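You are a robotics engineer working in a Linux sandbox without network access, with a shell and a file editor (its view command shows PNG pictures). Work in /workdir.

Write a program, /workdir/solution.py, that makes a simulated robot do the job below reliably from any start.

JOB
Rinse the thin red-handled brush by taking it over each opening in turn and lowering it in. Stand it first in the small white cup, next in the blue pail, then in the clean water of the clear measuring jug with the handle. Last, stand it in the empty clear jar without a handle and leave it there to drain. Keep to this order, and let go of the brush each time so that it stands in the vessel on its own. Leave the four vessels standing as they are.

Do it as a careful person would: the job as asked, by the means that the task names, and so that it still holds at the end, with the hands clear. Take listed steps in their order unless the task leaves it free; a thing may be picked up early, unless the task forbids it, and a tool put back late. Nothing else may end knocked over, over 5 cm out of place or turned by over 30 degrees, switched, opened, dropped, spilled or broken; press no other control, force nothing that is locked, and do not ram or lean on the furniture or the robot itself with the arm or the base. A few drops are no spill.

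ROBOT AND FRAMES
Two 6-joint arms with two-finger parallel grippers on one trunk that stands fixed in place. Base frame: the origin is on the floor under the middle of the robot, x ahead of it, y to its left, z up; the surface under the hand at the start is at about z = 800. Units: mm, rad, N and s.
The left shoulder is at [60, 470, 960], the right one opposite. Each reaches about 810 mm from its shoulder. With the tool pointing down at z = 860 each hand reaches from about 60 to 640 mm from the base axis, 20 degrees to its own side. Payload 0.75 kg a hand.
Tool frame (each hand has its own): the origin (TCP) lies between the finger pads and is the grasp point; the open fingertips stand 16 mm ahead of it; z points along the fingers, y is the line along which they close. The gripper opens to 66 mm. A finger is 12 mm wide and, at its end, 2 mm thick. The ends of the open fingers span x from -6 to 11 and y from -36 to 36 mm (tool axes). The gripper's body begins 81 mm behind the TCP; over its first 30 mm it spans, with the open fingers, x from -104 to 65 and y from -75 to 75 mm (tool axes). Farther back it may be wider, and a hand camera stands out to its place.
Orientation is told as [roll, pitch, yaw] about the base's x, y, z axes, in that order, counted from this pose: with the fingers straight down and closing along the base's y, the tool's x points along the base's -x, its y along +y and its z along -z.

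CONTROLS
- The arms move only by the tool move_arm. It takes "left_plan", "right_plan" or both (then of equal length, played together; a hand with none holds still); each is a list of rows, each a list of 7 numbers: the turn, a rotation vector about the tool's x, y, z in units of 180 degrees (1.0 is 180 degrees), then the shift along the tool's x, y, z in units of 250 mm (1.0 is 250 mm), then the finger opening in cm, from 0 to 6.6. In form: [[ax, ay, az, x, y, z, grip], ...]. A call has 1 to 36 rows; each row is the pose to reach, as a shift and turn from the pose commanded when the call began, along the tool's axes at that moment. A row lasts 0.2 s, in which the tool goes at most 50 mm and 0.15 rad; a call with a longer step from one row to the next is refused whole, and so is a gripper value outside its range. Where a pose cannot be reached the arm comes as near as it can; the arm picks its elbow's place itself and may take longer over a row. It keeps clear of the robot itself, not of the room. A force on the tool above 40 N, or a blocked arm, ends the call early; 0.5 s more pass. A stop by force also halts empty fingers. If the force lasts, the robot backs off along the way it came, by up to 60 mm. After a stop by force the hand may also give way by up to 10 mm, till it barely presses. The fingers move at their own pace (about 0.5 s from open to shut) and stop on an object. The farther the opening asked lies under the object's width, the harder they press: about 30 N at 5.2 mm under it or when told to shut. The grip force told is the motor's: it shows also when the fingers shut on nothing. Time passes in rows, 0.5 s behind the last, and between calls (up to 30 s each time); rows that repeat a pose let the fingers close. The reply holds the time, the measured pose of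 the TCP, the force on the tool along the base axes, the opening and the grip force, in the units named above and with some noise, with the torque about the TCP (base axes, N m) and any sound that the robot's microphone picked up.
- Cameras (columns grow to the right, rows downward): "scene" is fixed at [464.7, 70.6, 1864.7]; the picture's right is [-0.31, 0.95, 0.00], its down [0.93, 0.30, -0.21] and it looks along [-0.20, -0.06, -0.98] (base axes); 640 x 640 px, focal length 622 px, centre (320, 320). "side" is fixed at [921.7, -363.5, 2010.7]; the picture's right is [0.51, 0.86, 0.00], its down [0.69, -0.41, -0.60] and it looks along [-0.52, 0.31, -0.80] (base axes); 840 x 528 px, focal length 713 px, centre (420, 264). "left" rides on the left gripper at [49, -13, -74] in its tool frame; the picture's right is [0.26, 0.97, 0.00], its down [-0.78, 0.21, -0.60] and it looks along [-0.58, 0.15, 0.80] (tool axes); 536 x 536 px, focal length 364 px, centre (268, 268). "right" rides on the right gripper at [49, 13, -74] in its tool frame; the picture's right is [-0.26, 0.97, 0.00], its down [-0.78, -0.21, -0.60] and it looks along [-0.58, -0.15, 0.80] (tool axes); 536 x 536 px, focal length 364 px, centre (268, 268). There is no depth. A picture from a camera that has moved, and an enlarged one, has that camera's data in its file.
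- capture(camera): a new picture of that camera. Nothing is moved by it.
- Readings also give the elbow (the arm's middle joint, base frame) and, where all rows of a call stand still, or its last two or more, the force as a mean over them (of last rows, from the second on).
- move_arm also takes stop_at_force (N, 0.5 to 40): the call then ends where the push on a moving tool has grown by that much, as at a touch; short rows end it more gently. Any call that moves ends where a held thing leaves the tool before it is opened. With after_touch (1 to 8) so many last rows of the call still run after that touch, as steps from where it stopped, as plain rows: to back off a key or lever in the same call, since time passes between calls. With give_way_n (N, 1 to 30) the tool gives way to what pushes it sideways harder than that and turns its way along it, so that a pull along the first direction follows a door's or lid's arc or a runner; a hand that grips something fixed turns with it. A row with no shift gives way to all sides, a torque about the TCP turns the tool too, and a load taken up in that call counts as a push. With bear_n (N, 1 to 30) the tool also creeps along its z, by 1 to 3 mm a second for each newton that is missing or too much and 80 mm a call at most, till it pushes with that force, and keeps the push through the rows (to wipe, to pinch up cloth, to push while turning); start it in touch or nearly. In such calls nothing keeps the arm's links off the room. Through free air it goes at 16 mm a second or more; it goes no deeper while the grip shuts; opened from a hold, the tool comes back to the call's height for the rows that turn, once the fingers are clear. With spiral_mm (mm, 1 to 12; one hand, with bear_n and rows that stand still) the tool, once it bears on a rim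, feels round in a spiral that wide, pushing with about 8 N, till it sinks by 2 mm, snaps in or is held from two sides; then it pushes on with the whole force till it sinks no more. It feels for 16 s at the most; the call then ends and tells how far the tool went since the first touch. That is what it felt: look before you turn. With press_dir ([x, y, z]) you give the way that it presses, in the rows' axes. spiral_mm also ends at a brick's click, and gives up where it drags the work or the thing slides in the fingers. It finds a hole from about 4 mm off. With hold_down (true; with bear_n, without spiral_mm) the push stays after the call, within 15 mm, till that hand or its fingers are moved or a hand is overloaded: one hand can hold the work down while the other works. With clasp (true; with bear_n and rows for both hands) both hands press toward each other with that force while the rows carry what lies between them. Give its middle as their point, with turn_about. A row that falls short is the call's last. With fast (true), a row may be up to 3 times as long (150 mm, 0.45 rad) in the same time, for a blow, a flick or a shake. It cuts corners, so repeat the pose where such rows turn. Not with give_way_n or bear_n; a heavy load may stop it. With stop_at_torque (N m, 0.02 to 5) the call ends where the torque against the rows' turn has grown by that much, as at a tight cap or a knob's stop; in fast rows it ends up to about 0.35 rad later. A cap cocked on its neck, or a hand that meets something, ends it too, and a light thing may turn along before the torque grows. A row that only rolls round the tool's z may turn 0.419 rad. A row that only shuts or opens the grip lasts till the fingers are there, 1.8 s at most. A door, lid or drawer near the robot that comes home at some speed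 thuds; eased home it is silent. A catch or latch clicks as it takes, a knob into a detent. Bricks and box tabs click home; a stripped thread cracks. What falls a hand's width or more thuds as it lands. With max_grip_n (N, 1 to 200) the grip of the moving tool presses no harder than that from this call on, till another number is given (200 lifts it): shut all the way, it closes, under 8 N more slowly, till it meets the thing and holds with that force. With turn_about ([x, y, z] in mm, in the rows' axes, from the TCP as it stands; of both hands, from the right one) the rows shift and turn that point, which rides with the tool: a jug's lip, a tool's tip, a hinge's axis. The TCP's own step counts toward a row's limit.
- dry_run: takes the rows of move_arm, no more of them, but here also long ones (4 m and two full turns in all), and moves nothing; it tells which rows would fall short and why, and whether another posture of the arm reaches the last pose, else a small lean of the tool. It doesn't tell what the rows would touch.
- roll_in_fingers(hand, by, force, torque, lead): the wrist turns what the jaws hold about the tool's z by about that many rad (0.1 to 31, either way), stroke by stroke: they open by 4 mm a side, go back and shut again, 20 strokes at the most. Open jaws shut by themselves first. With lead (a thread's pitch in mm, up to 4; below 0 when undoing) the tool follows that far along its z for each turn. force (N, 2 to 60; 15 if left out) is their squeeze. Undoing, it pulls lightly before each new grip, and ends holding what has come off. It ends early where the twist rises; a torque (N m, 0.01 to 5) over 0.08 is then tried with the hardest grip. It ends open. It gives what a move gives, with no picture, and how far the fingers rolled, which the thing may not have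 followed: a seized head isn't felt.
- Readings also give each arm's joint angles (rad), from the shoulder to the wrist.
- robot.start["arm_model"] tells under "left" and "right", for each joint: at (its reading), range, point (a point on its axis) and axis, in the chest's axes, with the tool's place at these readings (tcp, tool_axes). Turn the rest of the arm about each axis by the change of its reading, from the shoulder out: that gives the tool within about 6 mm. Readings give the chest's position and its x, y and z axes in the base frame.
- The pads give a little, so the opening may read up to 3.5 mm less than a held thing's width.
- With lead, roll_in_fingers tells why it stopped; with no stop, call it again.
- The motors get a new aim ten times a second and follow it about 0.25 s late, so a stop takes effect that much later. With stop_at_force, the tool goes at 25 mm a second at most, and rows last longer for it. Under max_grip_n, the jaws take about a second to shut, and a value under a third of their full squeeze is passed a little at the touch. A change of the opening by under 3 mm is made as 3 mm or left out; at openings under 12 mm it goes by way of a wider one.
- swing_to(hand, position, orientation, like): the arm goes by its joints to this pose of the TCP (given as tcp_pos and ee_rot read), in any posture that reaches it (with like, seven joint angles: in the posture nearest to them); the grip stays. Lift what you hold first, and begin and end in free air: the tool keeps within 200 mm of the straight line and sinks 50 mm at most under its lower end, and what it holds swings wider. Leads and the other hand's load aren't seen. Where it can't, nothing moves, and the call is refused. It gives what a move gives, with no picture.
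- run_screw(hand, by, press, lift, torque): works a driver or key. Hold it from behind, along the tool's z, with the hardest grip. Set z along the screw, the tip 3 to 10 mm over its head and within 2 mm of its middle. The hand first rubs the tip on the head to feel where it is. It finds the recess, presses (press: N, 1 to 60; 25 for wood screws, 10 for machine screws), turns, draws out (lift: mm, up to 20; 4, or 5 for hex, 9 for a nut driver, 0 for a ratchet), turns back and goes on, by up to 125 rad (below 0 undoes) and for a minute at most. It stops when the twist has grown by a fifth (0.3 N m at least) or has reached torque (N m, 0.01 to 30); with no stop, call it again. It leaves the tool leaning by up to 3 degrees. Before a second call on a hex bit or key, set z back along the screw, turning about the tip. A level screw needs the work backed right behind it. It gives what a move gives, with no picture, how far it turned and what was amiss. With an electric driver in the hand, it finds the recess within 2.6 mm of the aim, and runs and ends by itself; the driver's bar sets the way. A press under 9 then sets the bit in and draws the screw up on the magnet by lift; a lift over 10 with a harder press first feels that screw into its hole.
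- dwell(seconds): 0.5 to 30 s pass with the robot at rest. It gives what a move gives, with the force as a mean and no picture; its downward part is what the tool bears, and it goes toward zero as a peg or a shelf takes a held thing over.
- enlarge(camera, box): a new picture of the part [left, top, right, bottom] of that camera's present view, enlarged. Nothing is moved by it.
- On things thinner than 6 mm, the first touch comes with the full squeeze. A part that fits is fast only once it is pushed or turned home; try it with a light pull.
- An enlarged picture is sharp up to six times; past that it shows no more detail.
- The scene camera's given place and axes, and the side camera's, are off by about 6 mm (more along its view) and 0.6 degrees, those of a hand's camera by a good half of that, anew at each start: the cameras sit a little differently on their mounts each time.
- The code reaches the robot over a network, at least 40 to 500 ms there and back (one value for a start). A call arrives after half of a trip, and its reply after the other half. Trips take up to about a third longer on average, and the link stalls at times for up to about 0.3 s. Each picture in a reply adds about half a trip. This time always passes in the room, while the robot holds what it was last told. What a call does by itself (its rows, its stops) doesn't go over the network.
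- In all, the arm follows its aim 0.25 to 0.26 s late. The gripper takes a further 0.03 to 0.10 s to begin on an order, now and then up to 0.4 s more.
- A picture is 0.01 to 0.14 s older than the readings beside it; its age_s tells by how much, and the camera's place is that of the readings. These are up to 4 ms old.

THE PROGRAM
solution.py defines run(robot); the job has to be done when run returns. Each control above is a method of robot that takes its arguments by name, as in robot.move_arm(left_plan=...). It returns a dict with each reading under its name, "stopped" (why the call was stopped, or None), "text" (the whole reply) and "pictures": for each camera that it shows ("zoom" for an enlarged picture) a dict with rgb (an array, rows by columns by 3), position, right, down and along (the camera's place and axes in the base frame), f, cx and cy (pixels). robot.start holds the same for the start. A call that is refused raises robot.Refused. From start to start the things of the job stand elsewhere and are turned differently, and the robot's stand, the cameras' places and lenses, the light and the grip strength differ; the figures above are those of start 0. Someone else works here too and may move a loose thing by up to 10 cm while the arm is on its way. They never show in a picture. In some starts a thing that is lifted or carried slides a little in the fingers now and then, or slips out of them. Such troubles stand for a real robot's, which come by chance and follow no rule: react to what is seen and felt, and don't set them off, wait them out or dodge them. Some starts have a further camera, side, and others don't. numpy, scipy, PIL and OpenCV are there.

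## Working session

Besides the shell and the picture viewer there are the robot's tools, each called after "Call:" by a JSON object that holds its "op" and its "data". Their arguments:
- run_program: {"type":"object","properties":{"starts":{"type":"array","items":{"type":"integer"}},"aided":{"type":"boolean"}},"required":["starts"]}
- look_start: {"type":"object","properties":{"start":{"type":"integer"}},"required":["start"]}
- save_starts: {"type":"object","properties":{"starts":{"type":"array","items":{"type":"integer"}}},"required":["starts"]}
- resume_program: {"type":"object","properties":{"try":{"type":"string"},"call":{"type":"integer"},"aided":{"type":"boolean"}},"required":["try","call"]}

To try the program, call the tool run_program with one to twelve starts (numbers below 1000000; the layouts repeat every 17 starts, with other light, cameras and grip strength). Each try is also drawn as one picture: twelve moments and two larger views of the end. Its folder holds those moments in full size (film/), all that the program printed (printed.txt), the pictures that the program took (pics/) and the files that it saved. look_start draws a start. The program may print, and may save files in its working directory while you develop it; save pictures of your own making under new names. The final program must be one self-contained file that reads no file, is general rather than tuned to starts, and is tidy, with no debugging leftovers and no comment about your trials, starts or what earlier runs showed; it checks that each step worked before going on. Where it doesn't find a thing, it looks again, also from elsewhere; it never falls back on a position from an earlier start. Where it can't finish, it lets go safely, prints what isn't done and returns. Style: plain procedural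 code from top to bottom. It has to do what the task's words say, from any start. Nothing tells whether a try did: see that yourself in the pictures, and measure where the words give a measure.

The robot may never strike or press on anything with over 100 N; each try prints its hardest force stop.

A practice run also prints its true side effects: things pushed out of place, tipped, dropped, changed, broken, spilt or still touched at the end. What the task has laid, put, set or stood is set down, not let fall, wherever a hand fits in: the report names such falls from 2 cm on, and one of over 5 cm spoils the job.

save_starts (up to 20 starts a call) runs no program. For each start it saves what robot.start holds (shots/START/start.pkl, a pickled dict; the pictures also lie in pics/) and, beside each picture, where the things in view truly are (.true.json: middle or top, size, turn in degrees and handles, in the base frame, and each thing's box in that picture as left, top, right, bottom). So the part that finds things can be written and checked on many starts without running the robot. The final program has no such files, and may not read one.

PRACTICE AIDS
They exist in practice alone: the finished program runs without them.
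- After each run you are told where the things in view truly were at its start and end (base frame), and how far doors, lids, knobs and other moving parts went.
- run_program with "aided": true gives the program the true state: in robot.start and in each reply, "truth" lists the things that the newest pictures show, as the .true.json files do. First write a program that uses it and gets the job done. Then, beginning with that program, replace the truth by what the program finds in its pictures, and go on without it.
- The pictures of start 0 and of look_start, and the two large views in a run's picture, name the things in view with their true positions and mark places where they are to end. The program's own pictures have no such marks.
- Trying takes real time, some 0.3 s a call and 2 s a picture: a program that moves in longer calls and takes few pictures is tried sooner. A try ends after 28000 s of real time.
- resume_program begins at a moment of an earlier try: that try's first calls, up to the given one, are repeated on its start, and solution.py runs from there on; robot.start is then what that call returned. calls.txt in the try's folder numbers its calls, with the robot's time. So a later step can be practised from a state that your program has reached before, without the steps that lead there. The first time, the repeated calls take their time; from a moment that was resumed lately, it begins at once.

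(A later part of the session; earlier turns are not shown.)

```bash
cd /workdir; cat src/a_head.py src/b_kin.py
```

```text
import cv2
import numpy as np
from scipy.ndimage import maximum_filter
from scipy.spatial import cKDTree
from scipy.spatial.transform import Rotation

TABLE = 800.0
UP = np.array([0.0, 0.0, 1.0])
TOOL_DOWN = np.diag([-1.0, 1.0, -1.0])
HANDS = ("right", "left")
OTHER = {"right": "left", "left": "right"}
SIDE = {"right": 1, "left": -1}

# Heights above the table and radii in mm. "water" and "ears" (handle, wire loop) are (height, radius);
# "corner" is how far from the middle of the floor the bristles of a leaning brush come to rest.
VESSELS = {
    "cup": dict(height=71, inner=32.6, outer=35.3, foot=25, water=(35, 27.8), ears=None, corner=19, clear=False),
    "pail": dict(height=112, inner=81.3, outer=87.2, foot=72, water=(52, 74.8), ears=(98, 115), corner=65, clear=False),
    "jug": dict(height=145, inner=58.2, outer=60, foot=49.5, water=(31, 49.7), ears=(130, 100), corner=44, clear=True),
    "jar": dict(height=170, inner=44.5, outer=49.5, foot=46.5, water=None, ears=None, corner=40, clear=True),
}
ORDER = ("cup", "pail", "jug", "jar")
FLOOR = TABLE + 2.5
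LYING = TABLE + 4.7
WORK_AREA = np.array([[190.0, 660.0], [-480.0, 500.0]])
BRUSH_SUPPORT = 20
TRANSFERS = 16

# The brush, measured from the butt of its handle.
BRUSH_LENGTH = 210.0
HANDLE_LENGTH = 145.0
PROFILE = ([0, 4, 33, 57, 87, 105, 145, 195, 210], [2.3, 2.65, 3.5, 4.0, 4.5, 4.8, 4.3, 3.6, 0.5])

WIDE, AJAR, CLOSING = 66.0, 30.0, 13.0
STANDOFF = 65.0
HOVER = 38.0
FINGER_X = 3.0
FINGER_CORNERS = np.array([[8.3, 0.2, 17.6], [-2.1, 0.1, 17.6], [13.9, 16.5, -14], [-12.9, 3.0, -14],
                           [10, 4, 20], [21, 0, -62], [21, 45, -58], [12, 45, -40], [-20, 0, -70], [-20, 45, -70]])
FINGER_END = np.array([[7.9, 0.1, 17.6], [7.9, 1.4, 17.6], [-1.5, 0.1, 17.6], [-1.5, 1.4, 17.6],
                       [14.2, 3.7, -14], [14.2, 15.5, -14], [-13.5, 3.7, -14], [-13.5, 15.5, -14]])
JOINT_LOW = np.array([-2.9, -1.6, 0.55, -2.9, 0.2, -2.9])
JOINT_HIGH = np.array([2.9, 1.15, 2.9, 2.9, 2.12, 2.9])

# Choices for the planner. A pinch is a station along the brush and the angle between brush and fingers;
# a stance is the azimuth of the lean, the gap left to the rim and the roll of the hand round the brush.
LYING_PINCHES = ([20, 45, 70, 95, 115, 140], [-125, -105, -80, -68, -55, 55, 68, 80, 105, 125])
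STANDING_PINCHES = ([10, 20, 35, 55, 75], [-75, -55, -35, -15, 15, 35, 55, 75])
ROLLS = np.radians(np.arange(0, 360, 15))
STANCES = np.array([(azimuth, gap, roll) for azimuth in ROLLS for gap in (6, 18, 32) for roll in ROLLS])


# ---------------------------------------------------------------- geometry and kinematics

def unit(v):
    return v / (np.linalg.norm(v, axis=-1, keepdims=True) + 1e-12)


def turn(axis, angle):
    """Rotation matrices about the y (1) or z (2) axis for an array of angles."""
    angle = np.asarray(angle, float)
    R = np.zeros(angle.shape + (3, 3))
    i, j = (axis + 1) % 3, (axis + 2) % 3
    R[..., axis, axis] = 1
    R[..., i, i] = R[..., j, j] = np.cos(angle)
    R[..., j, i] = np.sin(angle)
    R[..., i, j] = -np.sin(angle)
    return R


def rotate(R, v):
    return np.einsum("...ij,...j->...i", R, v)


def from_rotvec(w):
    return Rotation.from_rotvec(w).as_matrix()


def to_rotvec(R):
    return Rotation.from_matrix(R).as_rotvec()


def attitude(azimuth, lean, roll):
    """A frame whose z points down along a rod that leans towards the azimuth."""
    return turn(2, azimuth) @ turn(1, lean) @ turn(2, roll) @ np.diag([1.0, -1.0, -1.0])


def lean_of(axis):
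    return np.arctan2(-axis[..., 1], -axis[..., 0]), np.arccos(np.clip(-axis[..., 2], -1, 1))


def brush_radius(s):
    return np.interp(s, *PROFILE)


def make_arm(start, hand):
    model = start["arm_model"][hand]
    shoulder, elbow, wrist = np.array(model["point"])[[1, 3, 5]]
    bend = np.arccos(unit(elbow - shoulder) @ unit(wrist - elbow))
    arm = dict(name=hand, shoulder=shoulder + start["chest position"], upper=np.linalg.norm(elbow - shoulder),
               fore=np.linalg.norm(wrist - elbow), tool=np.linalg.norm(model["tcp"] - wrist),
               crank=model["at"][3] - bend, signs=np.array([SIDE[hand], 1, 1, SIDE[hand], 1, SIDE[hand]]),
               shift=np.zeros(3), twist=np.eye(3), errors=[], unsure=2.8, seen_at=np.zeros(6), bias=np.zeros((2, 6)), opening=WIDE, held=None, mount=None)
    note_readings(arm, start)
    arm["command"] = arm["q"] - joint_lag(arm, arm["q"]).mean(0)
    return arm


def note_readings(arm, reply):
    hand = arm["name"]
    arm["p"] = np.array(reply[hand + "_tcp_pos"], float)
    arm["R"] = Rotation.from_euler("xyz", reply[hand + "_ee_rot"]).as_matrix() @ TOOL_DOWN
    arm["q"] = np.delete(reply[hand + "_joint angles"], 2) * arm["signs"]
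    arm["width"] = reply[hand + "_gripper_width"]
    if not has_grip(arm):
        arm["held"] = None


def has_grip(arm):
    return 1.5 < arm["width"] < 13


def forward(arm, q):
    """Tool position, tool axes and elbow position as the motors would read them."""
    base = turn(2, q[..., 0])
    elbow = arm["shoulder"] + arm["upper"] * (base @ turn(1, q[..., 1] + arm["crank"]))[..., 2]
    forearm = base @ turn(1, q[..., 1] + q[..., 2])
    R = forearm @ turn(2, q[..., 3]) @ turn(1, q[..., 4]) @ turn(2, q[..., 5])
    return elbow + arm["fore"] * forearm[..., 2] + arm["tool"] * R[..., 2], R, elbow


def true_pose(arm, q=None):
    """Where the tool really is, by the last correction that its camera gave."""
    p, R = (arm["p"], arm["R"]) if q is None else forward(arm, q)[:2]
    return p + arm["shift"], arm["twist"] @ R


def error_map(arm):
    """How offsets in the joints, and a shift of the whole arm, shift and twist the tool in the present posture."""
    p, R, _ = forward(arm, arm["q"] + 1e-3 * np.eye(7, 6, -1))
    return np.c_[1e3 * np.c_[p[1:] - p[0], to_rotvec(R[1:] @ R[0].T)].T, np.eye(6, 3)]


def tool_error(arm):
    return np.r_[arm["shift"], to_rotvec(arm["twist"])]


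def usual_error(arm):
    """The shift and twist to be expected in the present posture, from those that were seen well in other postures."""
    rows = [np.eye(9, 10) / np.repeat([0.015, 0.045, 7], 3)[:, None]] + [e / np.repeat([2.5, 0.012], 3)[:, None] for e in arm["errors"]]
    rows = np.vstack(rows)
    return error_map(arm) @ np.linalg.lstsq(rows[:, :-1], rows[:, -1], rcond=None)[0]


def inverse(arm, p, R):
    """Joint angles that really bring the tool to p, R; out of reach, the elbow comes out straight."""
    R = arm["twist"].T @ R
    w = p - arm["shift"] - arm["tool"] * R[..., 2] - arm["shoulder"]
    a, b = arm["upper"], arm["fore"]
    bend = np.arccos(np.clip(((w * w).sum(-1) - a * a - b * b) / (2 * a * b), -1, 1))
    waist = np.arctan2(w[..., 1], w[..., 0])
    upper = np.arctan2(np.hypot(w[..., 0], w[..., 1]), w[..., 2]) - np.arctan2(b * np.sin(bend), a + b * np.cos(bend))
    M = np.swapaxes(turn(2, waist) @ turn(1, upper + bend), -1, -2) @ R
    return np.stack([waist, upper - arm["crank"], bend + arm["crank"], np.arctan2(M[..., 1, 2], M[..., 0, 2]),
                     np.arccos(np.clip(M[..., 2, 2], -1, 1)), np.arctan2(M[..., 2, 1], -M[..., 2, 0])], -1)


def joint_room(q):
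    return np.minimum(q - JOINT_LOW, JOINT_HIGH - q).min(-1)


def gripper_balls(opening):
    """Balls (x, y, z, radius) in tool axes that cover the fingers, and those that cover the rest of the hand."""
    fingers = [(FINGER_X - 0.05 * back + sx * (3 + 0.27 * back), sy * (opening / 2 + 2.4 + 0.24 * back), 14 - back, 3 + 0.135 * back)
               for back in (0, 6, 13, 21, 30, 41, 54, 69) for sx in (-1, 1) for sy in (-1, 1)]
    body = [(0, y, -96, 26) for y in (-58, -29, 0, 29, 58)]
    body += [(0, 0, -128, 36), (0, 0, -165, 36), (0, 0, -200, 42), (-48, 0, -118, 20),
             (-86, -8, -107, 32), (-86, 8, -107, 32), (55, -12, -81, 17), (55, 12, -81, 17)]
    return np.array(fingers, float), np.array(body, float)


def on_fingers(arm, points):
    """Where points of a finger, told from the middle of its pad, are on each of the two fingers."""
    p, R = true_pose(arm)
    return [p + ((points + [0, arm["width"] / 2, 0]) * [1, side, 1]) @ R.T for side in (-1, 1)]


def gap_to_segment(r, z, a, b):
    dr, dz = b[0] - a[0], b[1] - a[1]
    t = np.clip(((r - a[0]) * dr + (z - a[1]) * dz) / (dr * dr + dz * dz), 0, 1)
    return np.hypot(r - a[0] - t * dr, z - a[1] - t * dz)


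def gap_to_vessels(places, P):
    """Distance from points to the nearest wall or handle of any vessel."""
    gap = np.full(P.shape[:-1], 500.0)
    for name, xy in places.items():
        v = VESSELS[name]
        r, z = np.hypot(P[..., 0] - xy[0], P[..., 1] - xy[1]), P[..., 2] - TABLE
        wall = (v["outer"] - v["inner"]) / 2
        gap = np.minimum(gap, gap_to_segment(r, z, (v["foot"], 0), (v["inner"] + wall, v["height"] - wall)) - wall)
        if v["ears"]:
            gap = np.minimum(gap, gap_to_segment(r, z, (v["outer"], v["ears"][0]), v["ears"][::-1]) - 3)
    return gap


def gap_to_furniture(P):
    """Height of points above the table, or above the plate that carries the arms."""
    return np.minimum(P[..., 2] - TABLE, np.maximum(P[..., 0] - 215, P[..., 2] - 860))


def arm_balls(arm, q, opening):
    """Centres and radii of the balls that cover fingers, hand and forearm, and which belong to the fingers."""
    fingers, body = gripper_balls(opening)
    balls = np.vstack([fingers, body])
    p, R = true_pose(arm, q)
    P = p[..., None, :] + balls[:, :3] @ np.swapaxes(R, -1, -2)
    wrist, elbow = (p - arm["tool"] * R[..., 2])[..., None, :], forward(arm, q)[2][..., None, :]
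    forearm = wrist + (elbow - wrist) * np.linspace(0.15, 1, 6)[:, None]
    return np.concatenate([P, forearm], -2), np.r_[balls[:, 3], [40] * 6], np.arange(len(balls) + 6) < len(fingers)


def brush_points(butt, axis, count=22):
    return butt[..., None, :] + axis[..., None, :] * np.linspace(0, BRUSH_LENGTH, count)[:, None]


def tip_of(brush):
    return brush[0] + BRUSH_LENGTH * brush[1]


def held_brush(arm, q=None):
    p, R = true_pose(arm, q)
    return p + rotate(R, arm["held"][0]), rotate(R, arm["held"][1])


# ---------------------------------------------------------------- moving

def joint_lag(arm, q):
    """Where each sticky joint comes to rest, relative to its command, after turning forwards and backwards."""
    return arm["bias"] + [[-0.003, 0.002, -0.001, -0.003, -0.003, -0.005],
                          [0.003, 0.027 + 0.018 * max(q[1], -0.2), 0.014, 0.005, 0.004, 0.003]]


def move_rows(robot, arm, rows):
    """Returns whether the arm got through all the rows."""
    try:
        reply = robot.move_arm(**{arm["name"] + "_plan": rows})
    except robot.Refused as refusal:
        print("A move was refused:", refusal)
        return False
    note_readings(arm, reply)
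    if reply["stopped"]:
        arm["command"] = arm["q"] - joint_lag(arm, arm["q"]).mean(0)
    return not reply["stopped"]


def follow(robot, arm, waypoints, step, free=True):
    """Leads the joints through the waypoints, ahead of their lag, and learns that lag from a move in free air."""
    q, way, commands = arm["q"], np.zeros(6), [arm["command"]]
    for goal in waypoints:
        turning = np.abs(goal - q) > 0.0012
        way, q = np.where(turning, np.sign(goal - q), way), np.where(turning, goal, q)
        forwards, backwards = q - joint_lag(arm, q)
        command = np.where(turning, np.where(way > 0, forwards, backwards), np.clip(commands[-1], backwards, forwards))
        p, R, _ = forward(arm, np.linspace(commands[-1], command, 17))
        length = np.linalg.norm(np.diff(p, axis=0), axis=1).max() * 16
        angle = np.linalg.norm(to_rotvec(np.swapaxes(R[:-1], 1, 2) @ R[1:]), axis=1).max() * 16
        commands += list(np.linspace(commands[-1], command, int(max(length / step, angle / min(0.13, step / 200))) + 2)[1:])
    commands[-1:] = [commands[-1] + share * (commands[-2] - commands[-1]) for share in (0.35, 0.08, 0, 0)]
    for first in range(0, len(commands) - 1, 22):
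        part = np.array(commands[first:first + 23])
        p, R, _ = forward(arm, part)
        rows = np.c_[to_rotvec(R[0].T @ R[1:]) / np.pi, (p[1:] - p[0]) @ R[0] / 250, [arm["opening"] / 10] * len(p[1:])]
        if not move_rows(robot, arm, rows.tolist()):
            return False
        arm["command"] = part[-1]
    if free:
        bias = arm["bias"] + 0.8 * np.clip(arm["q"] - q, -0.015, 0.015) * [way > 0, way < 0]
        arm.update(command=arm["command"] + bias.mean(0), bias=bias - bias.mean(0))
    return True


def slide_to(robot, arm, p, R, step=12.0, free=True):
    """Moves the tool along a straight line to a true pose."""
    p0, R0 = true_pose(arm)
    w = to_rotvec(R0.T @ R)
    t = np.linspace(0, 1, int(max(np.linalg.norm(p - p0) / 18, np.linalg.norm(w) / 0.09)) + 2)[1:, None]
    return follow(robot, arm, inverse(arm, p0 + (p - p0) * t, R0 @ from_rotvec(w * t)), step, free)


def settle_at(robot, arm, p, R):
    """Slides to a true pose, and goes on correcting while the readings show the tool short of it."""
    for _ in range(3):
        if not slide_to(robot, arm, p, R):
            return False
        if np.linalg.norm(true_pose(arm)[0] - p) < 1.5:
            break
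    return True


def feel_down(robot, arm, p, R):
    """Sinks in small steps through a pose near the table until the tool is held up, and takes the load off again."""
    for height in np.arange(12, -16, -3):
        before = true_pose(arm)[0][2]
        moved = slide_to(robot, arm, p + height * UP, R, free=False)
        now = true_pose(arm)[0][2]
        if not moved or (before - now < 1.2 and now > p[2] + height + 2.5):
            break
    p, R = true_pose(arm)
    return slide_to(robot, arm, p + UP, R, free=False)


def set_fingers(robot, arm, opening):
    arm["opening"] = opening
    return any(move_rows(robot, arm, [[0, 0, 0, 0, 0, 0, opening / 10]]) for _ in range(3))


def route_margin(world, arm, route):
    """How much more free space than needed there is along a route; less is needed near its ends."""
    q = np.vstack([np.linspace(a, b, 45) for a, b in zip(route, route[1:])])
    P, radii, _ = arm_balls(arm, q, arm["opening"])
    gap = (np.minimum(gap_to_vessels(world["places"], P), gap_to_furniture(P)) - radii).min(-1)
    if arm["held"] is not None:
        B = brush_points(*held_brush(arm, q))
        gap = np.minimum(gap, np.minimum(gap_to_vessels(world["places"], B), gap_to_furniture(B)).min(-1) - 4)
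    elif world["brush"] is not None:
        B = brush_points(*world["brush"], 12)
        gap = np.minimum(gap, (np.linalg.norm(P[:, :, None] - B, axis=-1).min(-1) - radii).min(-1))
    other = world["arms"][OTHER[arm["name"]]]
    Q, other_radii, _ = arm_balls(other, other["q"], other["opening"])
    gap = np.minimum(gap, (np.linalg.norm(P[:, :, None] - Q, axis=-1) - other_radii - radii[:, None]).min((1, 2)) - 30)
    way = np.r_[0, np.cumsum(np.linalg.norm(np.diff(P[:, 0], axis=0), axis=1))]
    return (gap - np.minimum(np.minimum(gap[0] + way / 4, gap[-1] + (way[-1] - way) / 4) - 2, 40)).min()


def travel(robot, world, arm, goal):
    """Goes to a posture by the lowest route that keeps clear of everything."""
    routes = [[arm["q"], goal]]
    for lift in (0.06, 0.12, 0.2, 0.3, 0.45, 0.6):
        raised = np.array([0, -lift, 0, 0, 0, 0])
        routes.append([arm["q"], (arm["q"] + goal) / 2 + raised, goal])
        routes.append([arm["q"], arm["q"] + raised, goal + raised, goal])
    margins = []
    for route in routes:
        margins.append(route_margin(world, arm, route))
        if margins[-1] >= 0:
            break
    return follow(robot, arm, routes[int(np.argmax(margins))][1:], 35.0)
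```

```bash
cd /workdir; sed -n 1,290p src/d_see.py
```

```text
# ---------------------------------------------------------------- pictures
# Pixels and directions in a picture are complex numbers: column + 1j * row.

def edge_keys(pixel, normal, fold):
    direction = normal ** fold * (6 if fold == 2 else 40)
    return np.c_[pixel.real, pixel.imag, direction.real, direction.imag]


def find_edges(image, floor, blur, fold, allowed=True):
    """Edge points of an image, and a blurred map of their directions. With fold 1, the bright side matters."""
    rows, columns = image.shape[:2]
    gy, gx = np.gradient(cv2.GaussianBlur(image, (0, 0), 1.1).reshape(rows, columns, -1), axis=(0, 1))
    tensor = ((gx + 1j * gy) ** 2).mean(2)
    strength, angle = np.abs(tensor) ** 0.5, np.angle(tensor) / 2
    nx, ny = np.cos(angle), np.sin(angle)
    x, y = np.meshgrid(np.arange(columns, dtype=np.float32), np.arange(rows, dtype=np.float32))
    ahead, behind = (cv2.remap(strength, x + k * nx, y + k * ny, cv2.INTER_LINEAR) for k in (1, -1))
    noise = np.percentile(strength, 35) + floor
    keep = allowed & (strength > ahead) & (strength >= behind) & (strength > 2.5 * noise)
    keep &= (x > 2) & (y > 2) & (x < columns - 3) & (y < rows - 3)
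    normal = (nx + 1j * ny)[keep]
    pixel = (x + 1j * y)[keep] + 0.5 + 0.5j + normal * (ahead - behind)[keep] / (2 * strength - ahead - behind)[keep] / 2
    normal *= np.where((gx[..., 0] * nx + gy[..., 0] * ny)[keep] > 0, -1, 1)
    weight = 1 / (1 + (4 * noise / strength[keep]) ** 2)
    field = np.zeros((rows, columns, 2), np.complex64)
    field[keep] = normal[:, None] ** [-2, -4] * weight[:, None] * 1.25 * blur
    return dict(pixel=pixel, normal=normal, weight=weight, fold=fold, tree=cKDTree(edge_keys(pixel, normal, fold)),
                field=cv2.GaussianBlur(field.view(np.float32), (0, 0), blur).view(np.complex64))


def free_pixels(view, brightness, arms):
    """Where the dark arms do not block the view."""
    near = np.zeros(brightness.shape, np.uint8)
    for arm in arms:
        shapes = on_fingers(arm, FINGER_CORNERS)
        if np.linalg.norm(true_pose(arm)[0] - view["C"]) > 120:
            shapes += [P + (radius + 8) * grid(*[[-1, 1]] * 3) for P, radius, _ in zip(*arm_balls(arm, arm["q"], arm["width"]))]
        for P in shapes:
            pixel, depth, _ = project(view, P, P)
            if depth.min() > 3:
                cv2.fillConvexPoly(near, cv2.convexHull(np.c_[pixel.real, pixel.imag].astype(np.int32)), 1)
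    return ~maximum_filter((maximum_filter(near, 9) > 0) & (brightness < 0.55 * np.percentile(brightness, 92)), 7)


def make_view(picture, C, R, distance, arms=()):
    """A picture taken from C with axes R, prepared for finding things at about the given distance."""
    rgb = picture["rgb"].astype(np.float32)
    r, g, b = np.moveaxis(rgb, 2, 0)
    tint = np.minimum(r - g, r - 2 * g + b) / (r + g + b + 30)
    redness = np.clip((tint - 0.06) / 0.2, 0, 1)
    scale = picture["f"] / distance
    bare = (g > 110) & (maximum_filter(cv2.blur(tint, (3, 3)), 2 * int(np.clip(2.5 * scale, 1, 8)) + 1) < 0.045)
    view = dict(C=C, R=R, f=picture["f"], centre=picture["cx"] + 1j * picture["cy"], fix=np.zeros(6), redness=redness, bare=bare)
    free = free_pixels(view, g, arms)
    return dict(view, free=free, any=find_edges(np.log(rgb + 25), 3e-4, np.clip(2 * scale, 1.2, 4), 2, free),
                red=find_edges(redness, 0.015, np.clip(3 * scale, 1.5, 12), 1), dark=find_edges(-np.log(r + 25), 3e-4, 1, 1))


def corrected(view, fix):
    """The view with its camera shifted and turned by six numbers."""
    return dict(view, C=view["C"] + fix[:3] - view["fix"][:3], fix=fix.copy(),
                R=from_rotvec(fix[3:]) @ from_rotvec(-view["fix"][3:]) @ view["R"])


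def camera_pose(picture):
    axes = np.array([picture["right"], picture["down"], picture["along"]]).T
    return np.array(picture["position"], float), Rotation.from_matrix(axes).as_matrix()


def project(view, P, T):
    """Pixels, depths and normals in the picture of edge points P with tangents T."""
    d, t = (P - view["C"]) @ view["R"], T @ view["R"]
    depth = np.maximum(d[..., 2], 1e-3)
    u = (d[..., 0] + 1j * d[..., 1]) / depth
    normal = t[..., 1] - 1j * t[..., 0] + 1j * u * t[..., 2]
    return u * view["f"] + view["centre"], depth, normal / (np.abs(normal) + 1e-9)


def sight_lines(view, pixel):
    u = (pixel - view["centre"]) / view["f"]
    return np.c_[u.real, u.imag, np.ones(len(u))] @ view["R"].T


def in_picture(view, pixel, margin=0):
    rows, columns = view["redness"].shape
    return (np.abs(pixel.real - columns / 2) < columns / 2 + margin) & (np.abs(pixel.imag - rows / 2) < rows / 2 + margin)


def sample(view, image, pixel):
    """Values of an image at these pixels; outside of it, those of its corner."""
    pixel = pixel * in_picture(view, pixel)
    return image[pixel.imag.astype(int), pixel.real.astype(int)]


def edge_score(view, kind, P, T):
    """For each model edge point, from about 0 to 1, how well the picture shows such an edge there."""
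    pixel, _, normal = project(view, P, T)
    field, z = sample(view, view[kind]["field"], pixel), normal * normal
    return np.clip(((field[..., 0] + field[..., 1] * z) * z).real, -0.3, 1) * in_picture(view, pixel)


def match_edges(edges, pixel, normal, tolerance):
    """Distance to the nearest like edge along each normal, and how far to trust that match."""
    if not len(edges["pixel"]):
        return np.zeros((2, len(pixel)))
    nearest = edges["tree"].query(edge_keys(pixel, normal, edges["fold"]))[1]
    gap = (edges["pixel"][nearest] - pixel) * normal.conj()
    alike = np.abs(np.angle((edges["normal"][nearest] * normal.conj()) ** edges["fold"])) < 0.65
    trust = alike * (np.abs(gap) < 2.5 * tolerance + 2) * edges["weight"][nearest]
    return np.array([gap.real, trust / (1 + (gap.real / tolerance) ** 2) ** 2])


# ---------------------------------------------------------------- outlines

def vessel_rings(name, spacing):
    """Points and tangents along the rim, foot and water line of a vessel that stands at the origin."""
    v = VESSELS[name]
    rings = [(v["height"], v["inner"]), (v["height"], v["outer"]), (0, v["foot"])] + [v["water"]] * bool(v["water"])
    z, r, a = np.array([(z, r, a) for z, r in rings for a in z + r + np.arange(0, 2 * np.pi, spacing / r)]).T
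    return np.c_[r * np.cos(a), r * np.sin(a), TABLE + z], np.c_[-np.sin(a), np.cos(a), 0 * a]


def vessel_outline(name, xy, C):
    v = VESSELS[name]
    P, T = vessel_rings(name, 5)
    flare, offset = (v["inner"] + 2 - v["foot"]) / v["height"], C[:2] - xy
    cosine = (v["foot"] + flare * (C[2] - TABLE)) / np.linalg.norm(offset)
    for side in (-1, 1) if cosine < 0.9 else ():
        a = np.arctan2(offset[1], offset[0]) + side * np.arccos(cosine)
        out, z = np.array([np.cos(a), np.sin(a), 0]), np.arange(8, v["height"] - 12, 7.0)[:, None]
        P = np.vstack([P, (v["foot"] + flare * z) * out + (TABLE + z) * UP])
        T = np.vstack([T, np.tile(UP + flare * out, (len(z), 1))])
    return P + np.r_[xy, 0], T


def brush_outline(C, butt, axis, count=24):
    """Points, tangents and stations along both flanks and across both ends of the red handle, as seen from C."""
    s = np.r_[np.tile(np.linspace(5, HANDLE_LENGTH - 5, count), 2), [0] * (count // 6), [HANDLE_LENGTH] * (count // 6)]
    sign = np.repeat([1, -1, 1, -1], [count, count, count // 6, count // 6])[:, None]
    flank = ((s > 0) & (s < HANDLE_LENGTH))[:, None]
    axis = axis[..., None, :]
    middle = butt[..., None, :] + s[:, None] * axis
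    across = unit(np.cross(axis, middle - C))
    facing = np.cross(axis, across) * np.where(sign < 0, 1, -np.sign((axis * (middle - C)).sum(-1, keepdims=True)))
    P = middle + brush_radius(s)[:, None] * np.where(flank, sign * across, facing)
    return P, sign * np.where(flank, axis, across), s


def finger_outline(C, arm):
    """Points and tangents round the ends of an arm's fingers as seen from C, where the hand itself does not hide them."""
    points, flanks = [np.zeros((0, 6))], []
    for corners in on_fingers(arm, FINGER_END):
        planes = unit(np.cross(corners - C, corners[:, None] - C))
        outer = ((planes @ (corners - C).T) < 1e-6).all(2) & ~np.eye(8, dtype=bool)
        flanks.append(planes[outer])
        for a, b in np.argwhere(outer):
            length = np.linalg.norm(np.cross(corners[b] - corners[a], unit(corners[a] - C)))
            t = np.arange(1.2, length - 1 if min(a, b) < 4 else 0, 2.5)[:, None] / length
            points.append(np.c_[corners[a] + t * (corners[b] - corners[a]), 0 * t + unit(corners[b] - corners[a])])
    P, T = np.split(np.vstack(points), 2, axis=1)
    centres, radii, fingers = arm_balls(arm, arm["q"], arm["width"])
    offsets, sight = centres[~fingers] - P[:, None], unit(C - P)[:, None]
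    misses = np.linalg.norm(offsets - sight * np.maximum(0, (offsets * sight).sum(2, keepdims=True)), axis=2)
    clear = (misses > 0.9 * radii[~fingers]).all(1)
    for planes in flanks:
        clear &= ((P - C) @ planes.T > -0.01).any(1)
    return P[clear], T[clear]


def hidden(places, P, C):
    """Which points lie behind the wall, or under the water, of a vessel that cannot be seen through."""
    result = np.zeros(len(P), bool)
    for name, xy in places.items():
        v = VESSELS[name]
        if v["clear"]:
            continue
        z = P[:, 2:] + (TABLE + v["height"] - P[:, 2:]) * np.linspace(0, 1, 10)
        along = np.clip((z - P[:, 2:]) / (C[2] - P[:, 2:]), 0, 1)[..., None]
        radius = np.linalg.norm(P[:, None, :2] + along * (C[:2] - P[:, None, :2]) - xy, axis=2)
        inside = radius < np.interp(z - TABLE, [0, v["height"]], [v["foot"] - 1.5, v["inner"] + 1])
        sunk = P[:, 2] < TABLE + v["water"][0] - 1
        result |= (P[:, 2] < TABLE + v["height"] - 1) & inside.any(1) & (sunk | ~inside.all(1))
    return result


def outlines(C, places, brush, arms=()):
    """Visible edge points and tangents of all things, and each point's share in the vessels, butt, bristles and hands."""
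    parts, things = [], np.eye(8)
    for name, xy in places.items():
        P, T = vessel_outline(name, xy, C)
        parts.append((P, T, np.tile(things[ORDER.index(name)], (len(P), 1))))
    if brush is not None:
        P, T, s = brush_outline(C, *brush)
        parts.append((P, T, np.c_[1 - s / BRUSH_LENGTH, s / BRUSH_LENGTH] @ things[4:6]))
    for arm in arms:
        P, T = finger_outline(C, arm)
        parts.append((P, T, np.tile(things[6 + HANDS.index(arm["name"])], (len(P), 1))))
    P, T, share = (np.vstack(part) for part in zip(*parts))
    visible = ~hidden(places, P, C)
    return P[visible], T[visible], share[visible]


# ---------------------------------------------------------------- fitting

def brush_ties(views, places, brush):
    """What is known of the brush beforehand, as weighted linear conditions on the moves of cameras, vessels and its ends."""
    ties = []

    def tie(station, direction, move, doubt, other=None, share=None):
        row = np.zeros(6 * len(views) + 18)
        row[-6:] = np.outer([1 - station / BRUSH_LENGTH, station / BRUSH_LENGTH], direction).ravel()
        if other is not None:
            row[other:other + len(share)] = -share
        ties.append(np.r_[row, move] / doubt)

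    butt, axis = brush
    holders = [i for i, view in enumerate(views) if view["arm"] and view["arm"]["held"] is not None]
    name = vessel_holding(places, brush)
    tie(BRUSH_LENGTH, axis, 0, 0.1, -6, axis)
    if holders:
        view = views[holders[0]]
        for station, doubts in ((0, (3, 1.2, 3)), (BRUSH_LENGTH, (5, 2.5, 5))):
            for direction, doubt in zip((view["R"] @ view["arm"]["mount"][1].T).T, doubts):
                carried = np.r_[direction, np.cross(butt + station * axis - view["C"], direction)]
                tie(station, direction, -carried @ view["fix"], doubt, 6 * holders[0], carried)
    elif is_lying(brush):
        tie(0, UP, LYING - butt[2], 0.6)
        tie(BRUSH_LENGTH, UP, LYING - tip_of(brush)[2], 0.6)
    elif name:
        v = VESSELS[name]
        station = (TABLE + v["height"] - butt[2]) / axis[2]
        offset = butt + station * axis - np.r_[places[name], TABLE + v["height"]]
        outward = unit(unit(offset) - (unit(offset) @ axis) * axis)
        gap = (v["inner"] * unit(offset) - offset) @ outward - brush_radius(station)
        vessel, toe = 6 * len(views) + 3 * ORDER.index(name), np.r_[tip_of(brush)[:2] - places[name], 0]
        tie(station, outward, gap, 2.5, vessel, outward)
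        if np.linalg.norm(toe) > v["corner"] + 1:
            tie(BRUSH_LENGTH, unit(toe), v["corner"] + 1 - np.linalg.norm(toe), 2.5, vessel, unit(toe))
        tie(BRUSH_LENGTH, UP, FLOOR - tip_of(brush)[2], 1.0)
    return np.array(ties)[:, :-1], np.array(ties)[:, -1]


def adjust(views, places, play, brush=None):
    """Moves cameras, vessels and brush, each within its doubt, until the outlines lie on the edges in the pictures.

    The unknowns are six per camera, three per vessel and per end of the brush, and how thick it looks in each view.
    The fingers of a hand, which the other cameras see, move with the hand's own camera."""
    first, last = 6 * len(views), 6 * len(views) + 18
    doubts = np.concatenate([view["doubt"] for view in views] + [[play, play, 0.01] * 4, [8] * 6, [0.5] * len(views)])
    A, b = np.diag(1 / doubts), np.zeros(len(doubts))
    if brush is not None:
        rows, moves = brush_ties(views, places, brush)
        A, b = np.vstack([A, np.pad(rows, ((0, 0), (0, len(views))))]), np.r_[b, moves]
    x = np.concatenate([view["fix"] for view in views] + [np.zeros(18 + len(views))])
    start, carry = x.copy(), np.vstack([np.eye(18, len(x), first), np.zeros((6, len(x)))])
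    for i, view in enumerate(views[1:], 1):
        carry[15 + 3 * i:18 + 3 * i, 6 * i:6 * i + 6] = np.c_[np.eye(3), np.cross(true_pose(view["arm"])[0] - view["C"], np.eye(3))]
    models = [outlines(view["C"], places, brush, [other["arm"] for other in views[1:] if other is not view]) for view in views]
    support, visible = np.zeros((len(views), 5)), np.zeros((len(views), 4))
    for loose, spare in ((7, 10), (6, 7), (5, 5), (4, 3), (3, 1.5), (2, 0.7), (2, 0.3), (1.5, 0.2), (1.5, 0.2)):
        H, g = A.T @ A, A.T @ (b - A @ x)
        for i, (P, T, share) in enumerate(models):
            view = corrected(views[i], x[6 * i:6 * i + 6])
            P = P + share @ (carry @ (x - start)).reshape(8, 3)
            pixel, depth, normal = project(view, P, T)
            red, dark, scale = share[:, 4:6].any(1), share[:, 6:].any(1), depth / view["f"]
            seen = in_picture(view, pixel) & (red | dark | sample(view, view["free"], pixel))
            pixel = pixel + red * x[last + i] * normal / scale
            tolerance = loose * np.hypot(0.6 * scale, 0.3) + spare * (red + 0.3 * dark)
            match = np.zeros((2, len(P)))
            for kind, k in (("any", seen & ~red & ~dark), ("red", seen & red), ("dark", seen & dark)):
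                match[:, k] = match_edges(view[kind], pixel[k], normal[k], tolerance[k] / scale[k])
            skew = ((pixel - view["centre"]) * normal.conj()).real / view["f"]
            plane = np.c_[normal.real, normal.imag, -skew * seen] @ view["R"].T
            J = (share[:, :, None] * plane[:, None]).reshape(-1, 24) @ carry
            J[:, 6 * i:6 * i + 6] = -np.c_[plane, np.cross(P - view["C"], plane)]
            J[:, last + i] = red
            weighted = J.T * match[1] / (2 * tolerance ** 2)
            H += weighted @ J
            g += weighted @ (match[0] * scale)
            support[i], visible[i] = match[1] @ np.c_[share[:, :4], red], seen @ share[:, :4]
        x += np.linalg.solve(H, g)
    moves = x[first:last].reshape(6, 3)
    views = [corrected(view, x[6 * i:6 * i + 6]) for i, view in enumerate(views)]
    places = {name: xy + moves[ORDER.index(name), :2] for name, xy in places.items()}
    if brush is not None:
        brush = brush[0] + moves[4], unit(BRUSH_LENGTH * brush[1] + moves[5] - moves[4])
        support[:, 4] -= [denial(view, places, brush) for view in views]
```

```bash
cd /workdir; sed -n 291,530p src/d_see.py
```

```text
    return dict(views=views, places=places, brush=brush, support=support, visible=visible, strain=np.sum((A @ x - b) ** 2))


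def denial(view, places, brush):
    """How much of the red handle ought to show where the picture is bright and has no red."""
    P = brush[0] + np.linspace(2, HANDLE_LENGTH - 2, 48)[:, None] * brush[1]
    pixel = project(view, P, brush[1])[0]
    clarity = np.clip(np.abs(np.gradient(pixel)) - 0.8, 0, 1)
    return clarity @ (sample(view, view["bare"], pixel) & in_picture(view, pixel) & ~hidden(places, P, view["C"]))


def grid(*axes):
    return np.stack(np.meshgrid(*axes, indexing="ij"), -1).reshape(-1, len(axes))


def in_batches(function, items):
    return np.concatenate([function(items[i:i + 1000]) for i in range(0, len(items), 1000)])


def register(view, places):
    """Finds how a hand's camera is really turned, from where the vessels show in its picture."""
    P, T, _ = outlines(view["C"], places, None)
    near = np.flatnonzero(in_picture(view, project(view, P, T)[0], 30))
    near = near[::len(near) // 150 + 1]
    span = 2.5 * view["doubt"][3]
    pans, rolls = np.arange(-span, span, 0.008), np.linspace(-0.7 * span, 0.7 * span, 7)
    turns = grid(pans, pans, rolls) @ view["R"].T
    score = in_batches(lambda w: edge_score(dict(view, R=from_rotvec(w) @ view["R"]), "any", P[near], T[near]).sum(1), turns)
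    peaks = np.flatnonzero(score == maximum_filter(score.reshape(len(pans), len(pans), -1), 3).ravel())
    starts = [np.zeros(3)] + list(turns[peaks[np.argsort(-score[peaks])[:4]]])
    fits = [adjust([corrected(view, np.r_[0, 0, 0, w])], places, 1.0) for w in starts]
    return max(fits, key=lambda fit: fit["support"].sum() - 1.5 * fit["strain"])["views"][0]


def calibrate_mount(start, hand, picture):
    """Finds where the camera really sits on the hand, from the tips of the open fingers in two of its pictures."""
    arm, pictures = make_arm(start, hand), (start["pictures"][hand], picture)
    C, R = camera_pose(pictures[0])
    C, R = arm["R"].T @ (C - arm["p"]), arm["R"].T @ R
    t = np.linspace(0.12, 0.88, 12)[:, None]
    corners = FINGER_CORNERS + [0, arm["width"] / 2, 0]
    lines = [(corners[i] * [1, side, 1], corners[j] * [1, side, 1]) for side in (-1, 1) for i, j in ((0, 1), (0, 2), (1, 3))]
    P, T = np.vstack([a + t * (b - a) for a, b in lines]), np.vstack([0 * t + b - a for a, b in lines])
    for span, distance in ((9.0, 200), (1.6, 500)):
        offsets = grid(*[np.linspace(-span, span, 17)] * 3)
        score = sum(edge_score(make_view(shot, C + offsets[:, None], R, distance), "any", P, T).mean(1) for shot in pictures)
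        weight = np.exp((score - score.max()) * 40 - (offsets ** 2).sum(1) / 50)
        C = C + weight @ offsets / weight.sum()
    return C, R


def vessel_scores(views, name, spots):
    P, T = vessel_rings(name, VESSELS[name]["outer"] / 4.5)
    return sum(in_batches(lambda xy: edge_score(view, "any", P + np.c_[xy, 0 * xy[:, 0]][:, None], T).mean(1), spots)
               for view in views)


def find_vessels(views, places):
    """Searches the table for vessels not yet found, and round the others in case they have been moved."""
    finds, places = [], dict(places)
    for name in ORDER:
        spots, now = grid(*(np.arange(low, high, 2.5) for low, high in WORK_AREA)), 0
        if name in places:
            spots = spots[np.linalg.norm(spots - places[name], axis=1) < 120]
            now = vessel_scores(views, name, places[name][None])[0]
        if now < 0.3 + 0.2 * len(views):
            score = vessel_scores(views, name, spots)
            finds += [(score[k], name, spots[k]) for k in np.flatnonzero(score > max(1.25 * now + 0.1, 0.26 + 0.1 * len(views)))]
    settled = {name: xy for name, xy in places.items() if name not in [find[1] for find in finds]}
    for _, name, xy in sorted(finds, key=lambda find: -find[0]):
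        if name not in settled and all(np.linalg.norm(xy - settled[other]) > VESSELS[name]["foot"] + VESSELS[other]["foot"]
                                       for other in settled):
            settled[name] = xy
    return {**places, **settled}


def leaning_brush(places, name, azimuth, toe, gap=0.0):
    """Butt and axis of a brush with its bristles past a vessel's middle by toe, and a gap between shaft and rim."""
    v = VESSELS[name]
    rise, run = TABLE + v["height"] - FLOOR, toe + v["inner"] - gap
    slant = np.hypot(run, rise)
    axis = attitude(azimuth, np.arctan2(run, rise) - np.arcsin(brush_radius(BRUSH_LENGTH - slant) / slant), 0)[..., 2]
    tip = np.r_[places[name], FLOOR] - np.stack([toe * np.cos(azimuth), toe * np.sin(azimuth), 0 * azimuth], -1)
    return tip - BRUSH_LENGTH * axis, axis


def loose_poses(view, places):
    """Butts and axes of the lying brushes, and of the propped ones, that would show as a thin red streak in the picture."""
    count, labels, stats, _ = cv2.connectedComponentsWithStats((view["redness"] > 0.5).astype(np.uint8))
    heights = np.arange(LYING, TABLE + 200, 4)
    poses = [np.zeros((0, 6))]
    for k in np.flatnonzero(stats[1:, 4] > 25) + 1:
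        pixels = np.argwhere(labels == k)[:, ::-1] + 0.5
        _, spread, directions = np.linalg.svd(pixels - pixels.mean(0), full_matrices=False)
        if spread[0] < 4 * spread[1]:
            continue
        t = (pixels - pixels.mean(0)) @ directions[0]
        rays = sight_lines(view, (pixels.mean(0) + np.outer([t.min() - 0.5, t.max() + 0.5], directions[0])) @ [1, 1j])
        ends = view["C"] + rays[:, None] * ((heights - view["C"][2]) / rays[:, 2:])[..., None]
        for a, b in (ends, ends[::-1]):
            i, j = np.nonzero(np.abs(np.linalg.norm(a[:, None] - b, axis=2) - HANDLE_LENGTH) < 2.5)
            flat = unit(b[0] - a[0])
            poses += [np.c_[a[i], unit(b[j] - a[i])], np.r_[a[0], flat], np.r_[b[0] - HANDLE_LENGTH * flat, flat]]
    poses = np.vstack(poses)
    middle = poses[:, :3] + 100 * poses[:, 3:]
    able = ((middle[:, :2] > WORK_AREA[:, 0]) & (middle[:, :2] < WORK_AREA[:, 1])).all(1)
    B = brush_points(poses[:, :3], poses[:, 3:])
    low, high = B[..., 2].min(1), B[..., 2].max(1)
    propped = (low > TABLE - 3) & (high > TABLE + 30) & ((low < TABLE + 12) | (high - low < 45))
    return poses[able & (high < LYING + 1) & (low > LYING - 1)], poses[able & propped & (gap_to_vessels(places, B).min(1) < 10)]


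def brush_guesses(world, views):
    """The likeliest pose of the brush for each way it may be: in the hand, in a vessel, lying or propped."""
    families = [np.split(np.vstack(part), 2, axis=1) for part in zip(*(loose_poses(view, world["places"]) for view in views))]
    for name in world["places"]:
        azimuth, toe = grid(np.radians(np.arange(0, 360, 2.0)), VESSELS[name]["corner"] * np.linspace(0.2, 1, 5)).T
        families.append(leaning_brush(world["places"], name, azimuth, toe))
    for arm in world["arms"].values():
        if arm["held"] is not None:
            pivot, slide = grid(np.arange(-0.8, 0.8, 0.025), np.arange(-21, 46, 3.0)).T
            pads = np.array([FINGER_X, 0, 10])
            axes = turn(1, pivot) @ arm["held"][1]
            butts = pads + turn(1, pivot) @ (arm["held"][0] - pads) + slide[:, None] * axes
            p, R = true_pose(arm)
            families = [(p + butts @ R.T, axes @ R.T)]
    guesses = []
    for butts, axes in families:
        if len(butts):
            score = sum(edge_score(view, "red", *brush_outline(view["C"], butts, axes, 12)[:2]).mean(1) for view in views)
            guesses.append((score.max(), butts[score.argmax()], axes[score.argmax()]))
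    best = max([score for score, _, _ in guesses], default=0)
    guesses = [(butt, axis) for score, butt, axis in guesses if score > max(0.2, 0.6 * best)]
    return guesses + [(butt + HANDLE_LENGTH * axis, -axis) for butt, axis in guesses if is_lying((butt, axis))]


def is_lying(brush):
    return max(brush[0][2], tip_of(brush)[2]) < LYING + 8


def vessel_holding(places, brush):
    """The vessel in which the brush stands with its bristles on the floor, or None."""
    for name, xy in places.items() if brush is not None else ():
        v, tip, axis = VESSELS[name], tip_of(brush), brush[1]
        if tip[2] < FLOOR + 12 and axis[2] < -0.4:
            halfway_up = tip + v["height"] / 2 * axis / axis[2]
            if np.linalg.norm(halfway_up[:2] - xy) < v["foot"] + 3:
                return name
    return None


def take_view(robot, world, focus, camera, C, R, doubt):
    """A view from a camera believed to be at C, enlarged round the points in focus where that shows more."""
    lens = robot.start["pictures"][camera]
    size = np.array(lens["rgb"].shape[1::-1])
    d = (np.array(focus or [[430, 0, TABLE + 60]]) - C) @ R
    distance = np.linalg.norm(d.mean(0))
    pixels = d[:, :2] / np.maximum(d[:, 2:], 1) * lens["f"] + [lens["cx"], lens["cy"]]
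    half = np.ptp(pixels, axis=0).max() / 2 + 150 * lens["f"] / distance
    if focus and half < 0.43 * size.min():
        middle = np.clip((pixels.min(0) + pixels.max(0)) / 2, half, size - half)
        picture = robot.enlarge(camera=camera, box=[int(v) for v in (*middle - half, *middle + half)])["pictures"]["zoom"]
    else:
        picture = robot.capture(camera=camera)["pictures"][camera]
    return dict(make_view(picture, C, R, distance, world["arms"].values()), doubt=np.repeat(doubt, 3), arm=world["arms"].get(camera))


def locate_hands(world, views):
    """Takes the hands' true poses from their cameras, and with them the pose of a brush that is held."""
    for arm, view in zip(world["arms"].values(), views[1:]):
        R = view["R"] @ arm["mount"][1].T
        arm.update(shift=view["C"] - R @ arm["mount"][0] - arm["p"], twist=R @ arm["R"].T)


def expected_brush(world):
    held = [held_brush(arm) for arm in world["arms"].values() if arm["held"] is not None]
    return held[0] if held else world["brush"]


def look(robot, world, focus=None):
    """Brings vessels, brush and hands up to date from all three cameras. Returns whether all is much as expected."""
    first, before = not world["places"], world["places"]
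    reply = robot.dwell(seconds=0.5)
    cameras = [("scene", *world["scene"], (7.0, 0.01) if first else (0.7, 0.0007))]
    for arm in world["arms"].values():
        note_readings(arm, reply)
        change = max(arm["unsure"], min(1, np.abs(arm["q"] - arm["seen_at"]).max() / 0.8))
        error = tool_error(arm) + min(1, change) * (usual_error(arm) - tool_error(arm))
        arm.update(shift=error[:3], twist=from_rotvec(error[3:]))
        p, R = true_pose(arm)
        doubt = (0.8 + 2.7 * change, 0.003 + 0.02 * change)
        cameras.append((arm["name"], p + R @ arm["mount"][0], R @ arm["mount"][1], doubt))
    views = [take_view(robot, world, focus, *camera) for camera in cameras]
    expected = expected_brush(world)
    steady = [view is views[0] or view["doubt"][3] < 0.006 for view in views]
    places = find_vessels([view for view, still in zip(views, steady) if still], before)
    if not places:
        return False
    views = [view if still else register(view, places) for view, still in zip(views, steady)]
    world["places"] = places = find_vessels(views, places)
    locate_hands(world, views)
    play = 10.0 if first else 2.0
    guesses = [(expected_brush(world), 6)] * (expected is not None) + [(guess, 0) for guess in brush_guesses(world, views)]
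    holding = any(arm["held"] is not None for arm in world["arms"].values())
    fit, best = None, BRUSH_SUPPORT
    for guess, favour in guesses:
        trial = adjust(views, places, play, guess)
        likely = holding or is_lying(trial["brush"]) or vessel_holding(places, trial["brush"])
        merit = trial["support"][:, 4].sum() - 0.5 * trial["strain"] + favour - (0 if likely else 10)
        if merit > best:
            fit, best = trial, merit
    fit = fit or adjust(views, places, play)
    views, places, brush = fit["views"], fit["places"], fit["brush"]
    world.update(places=places, brush=brush, scene=(views[0]["C"], views[0]["R"]))
    evidence = list(zip(ORDER, fit["support"].sum(0), fit["visible"].sum(0)))
    world["seen"] = [name for name, matched, visible in evidence if matched > max(15, 0.18 * visible)]
    world["gone"] = [name for name, matched, visible in evidence if matched < 0.15 * visible - 3]
    locate_hands(world, views)
    for arm, matched, visible in zip(world["arms"].values(), fit["support"][1:, :4].sum(1), fit["visible"][1:].sum(1)):
        sure = matched > max(40, 0.27 * visible)
        if sure and (arm["unsure"] or np.abs(arm["q"] - arm["seen_at"]).max() > 0.2):
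            arm["errors"].append(np.c_[error_map(arm), tool_error(arm)])
        arm.update(seen_at=arm["q"], unsure=0 if sure else 0.6)
        if arm["held"] is not None and brush is not None:
            p, R = true_pose(arm)
            arm["held"] = (brush[0] - p) @ R, brush[1] @ R
    if brush is None or expected is None or len(before) < len(places):
        return False
    shifts = [brush[0] - expected[0], tip_of(brush) - tip_of(expected)] + [places[key] - before[key] for key in places]
    return max(map(np.linalg.norm, shifts)) < 15


def look_closely(robot, world, name=None):
    """A look that takes in the ends of the brush and the named vessel, which must not be gone from its place."""
    brush = expected_brush(world)
    focus = [] if brush is None else [brush[0], tip_of(brush)]
    focus += [np.r_[world["places"][name], TABLE + 50]] if name else []
    return look(robot, world, focus) and name not in world["gone"]
```

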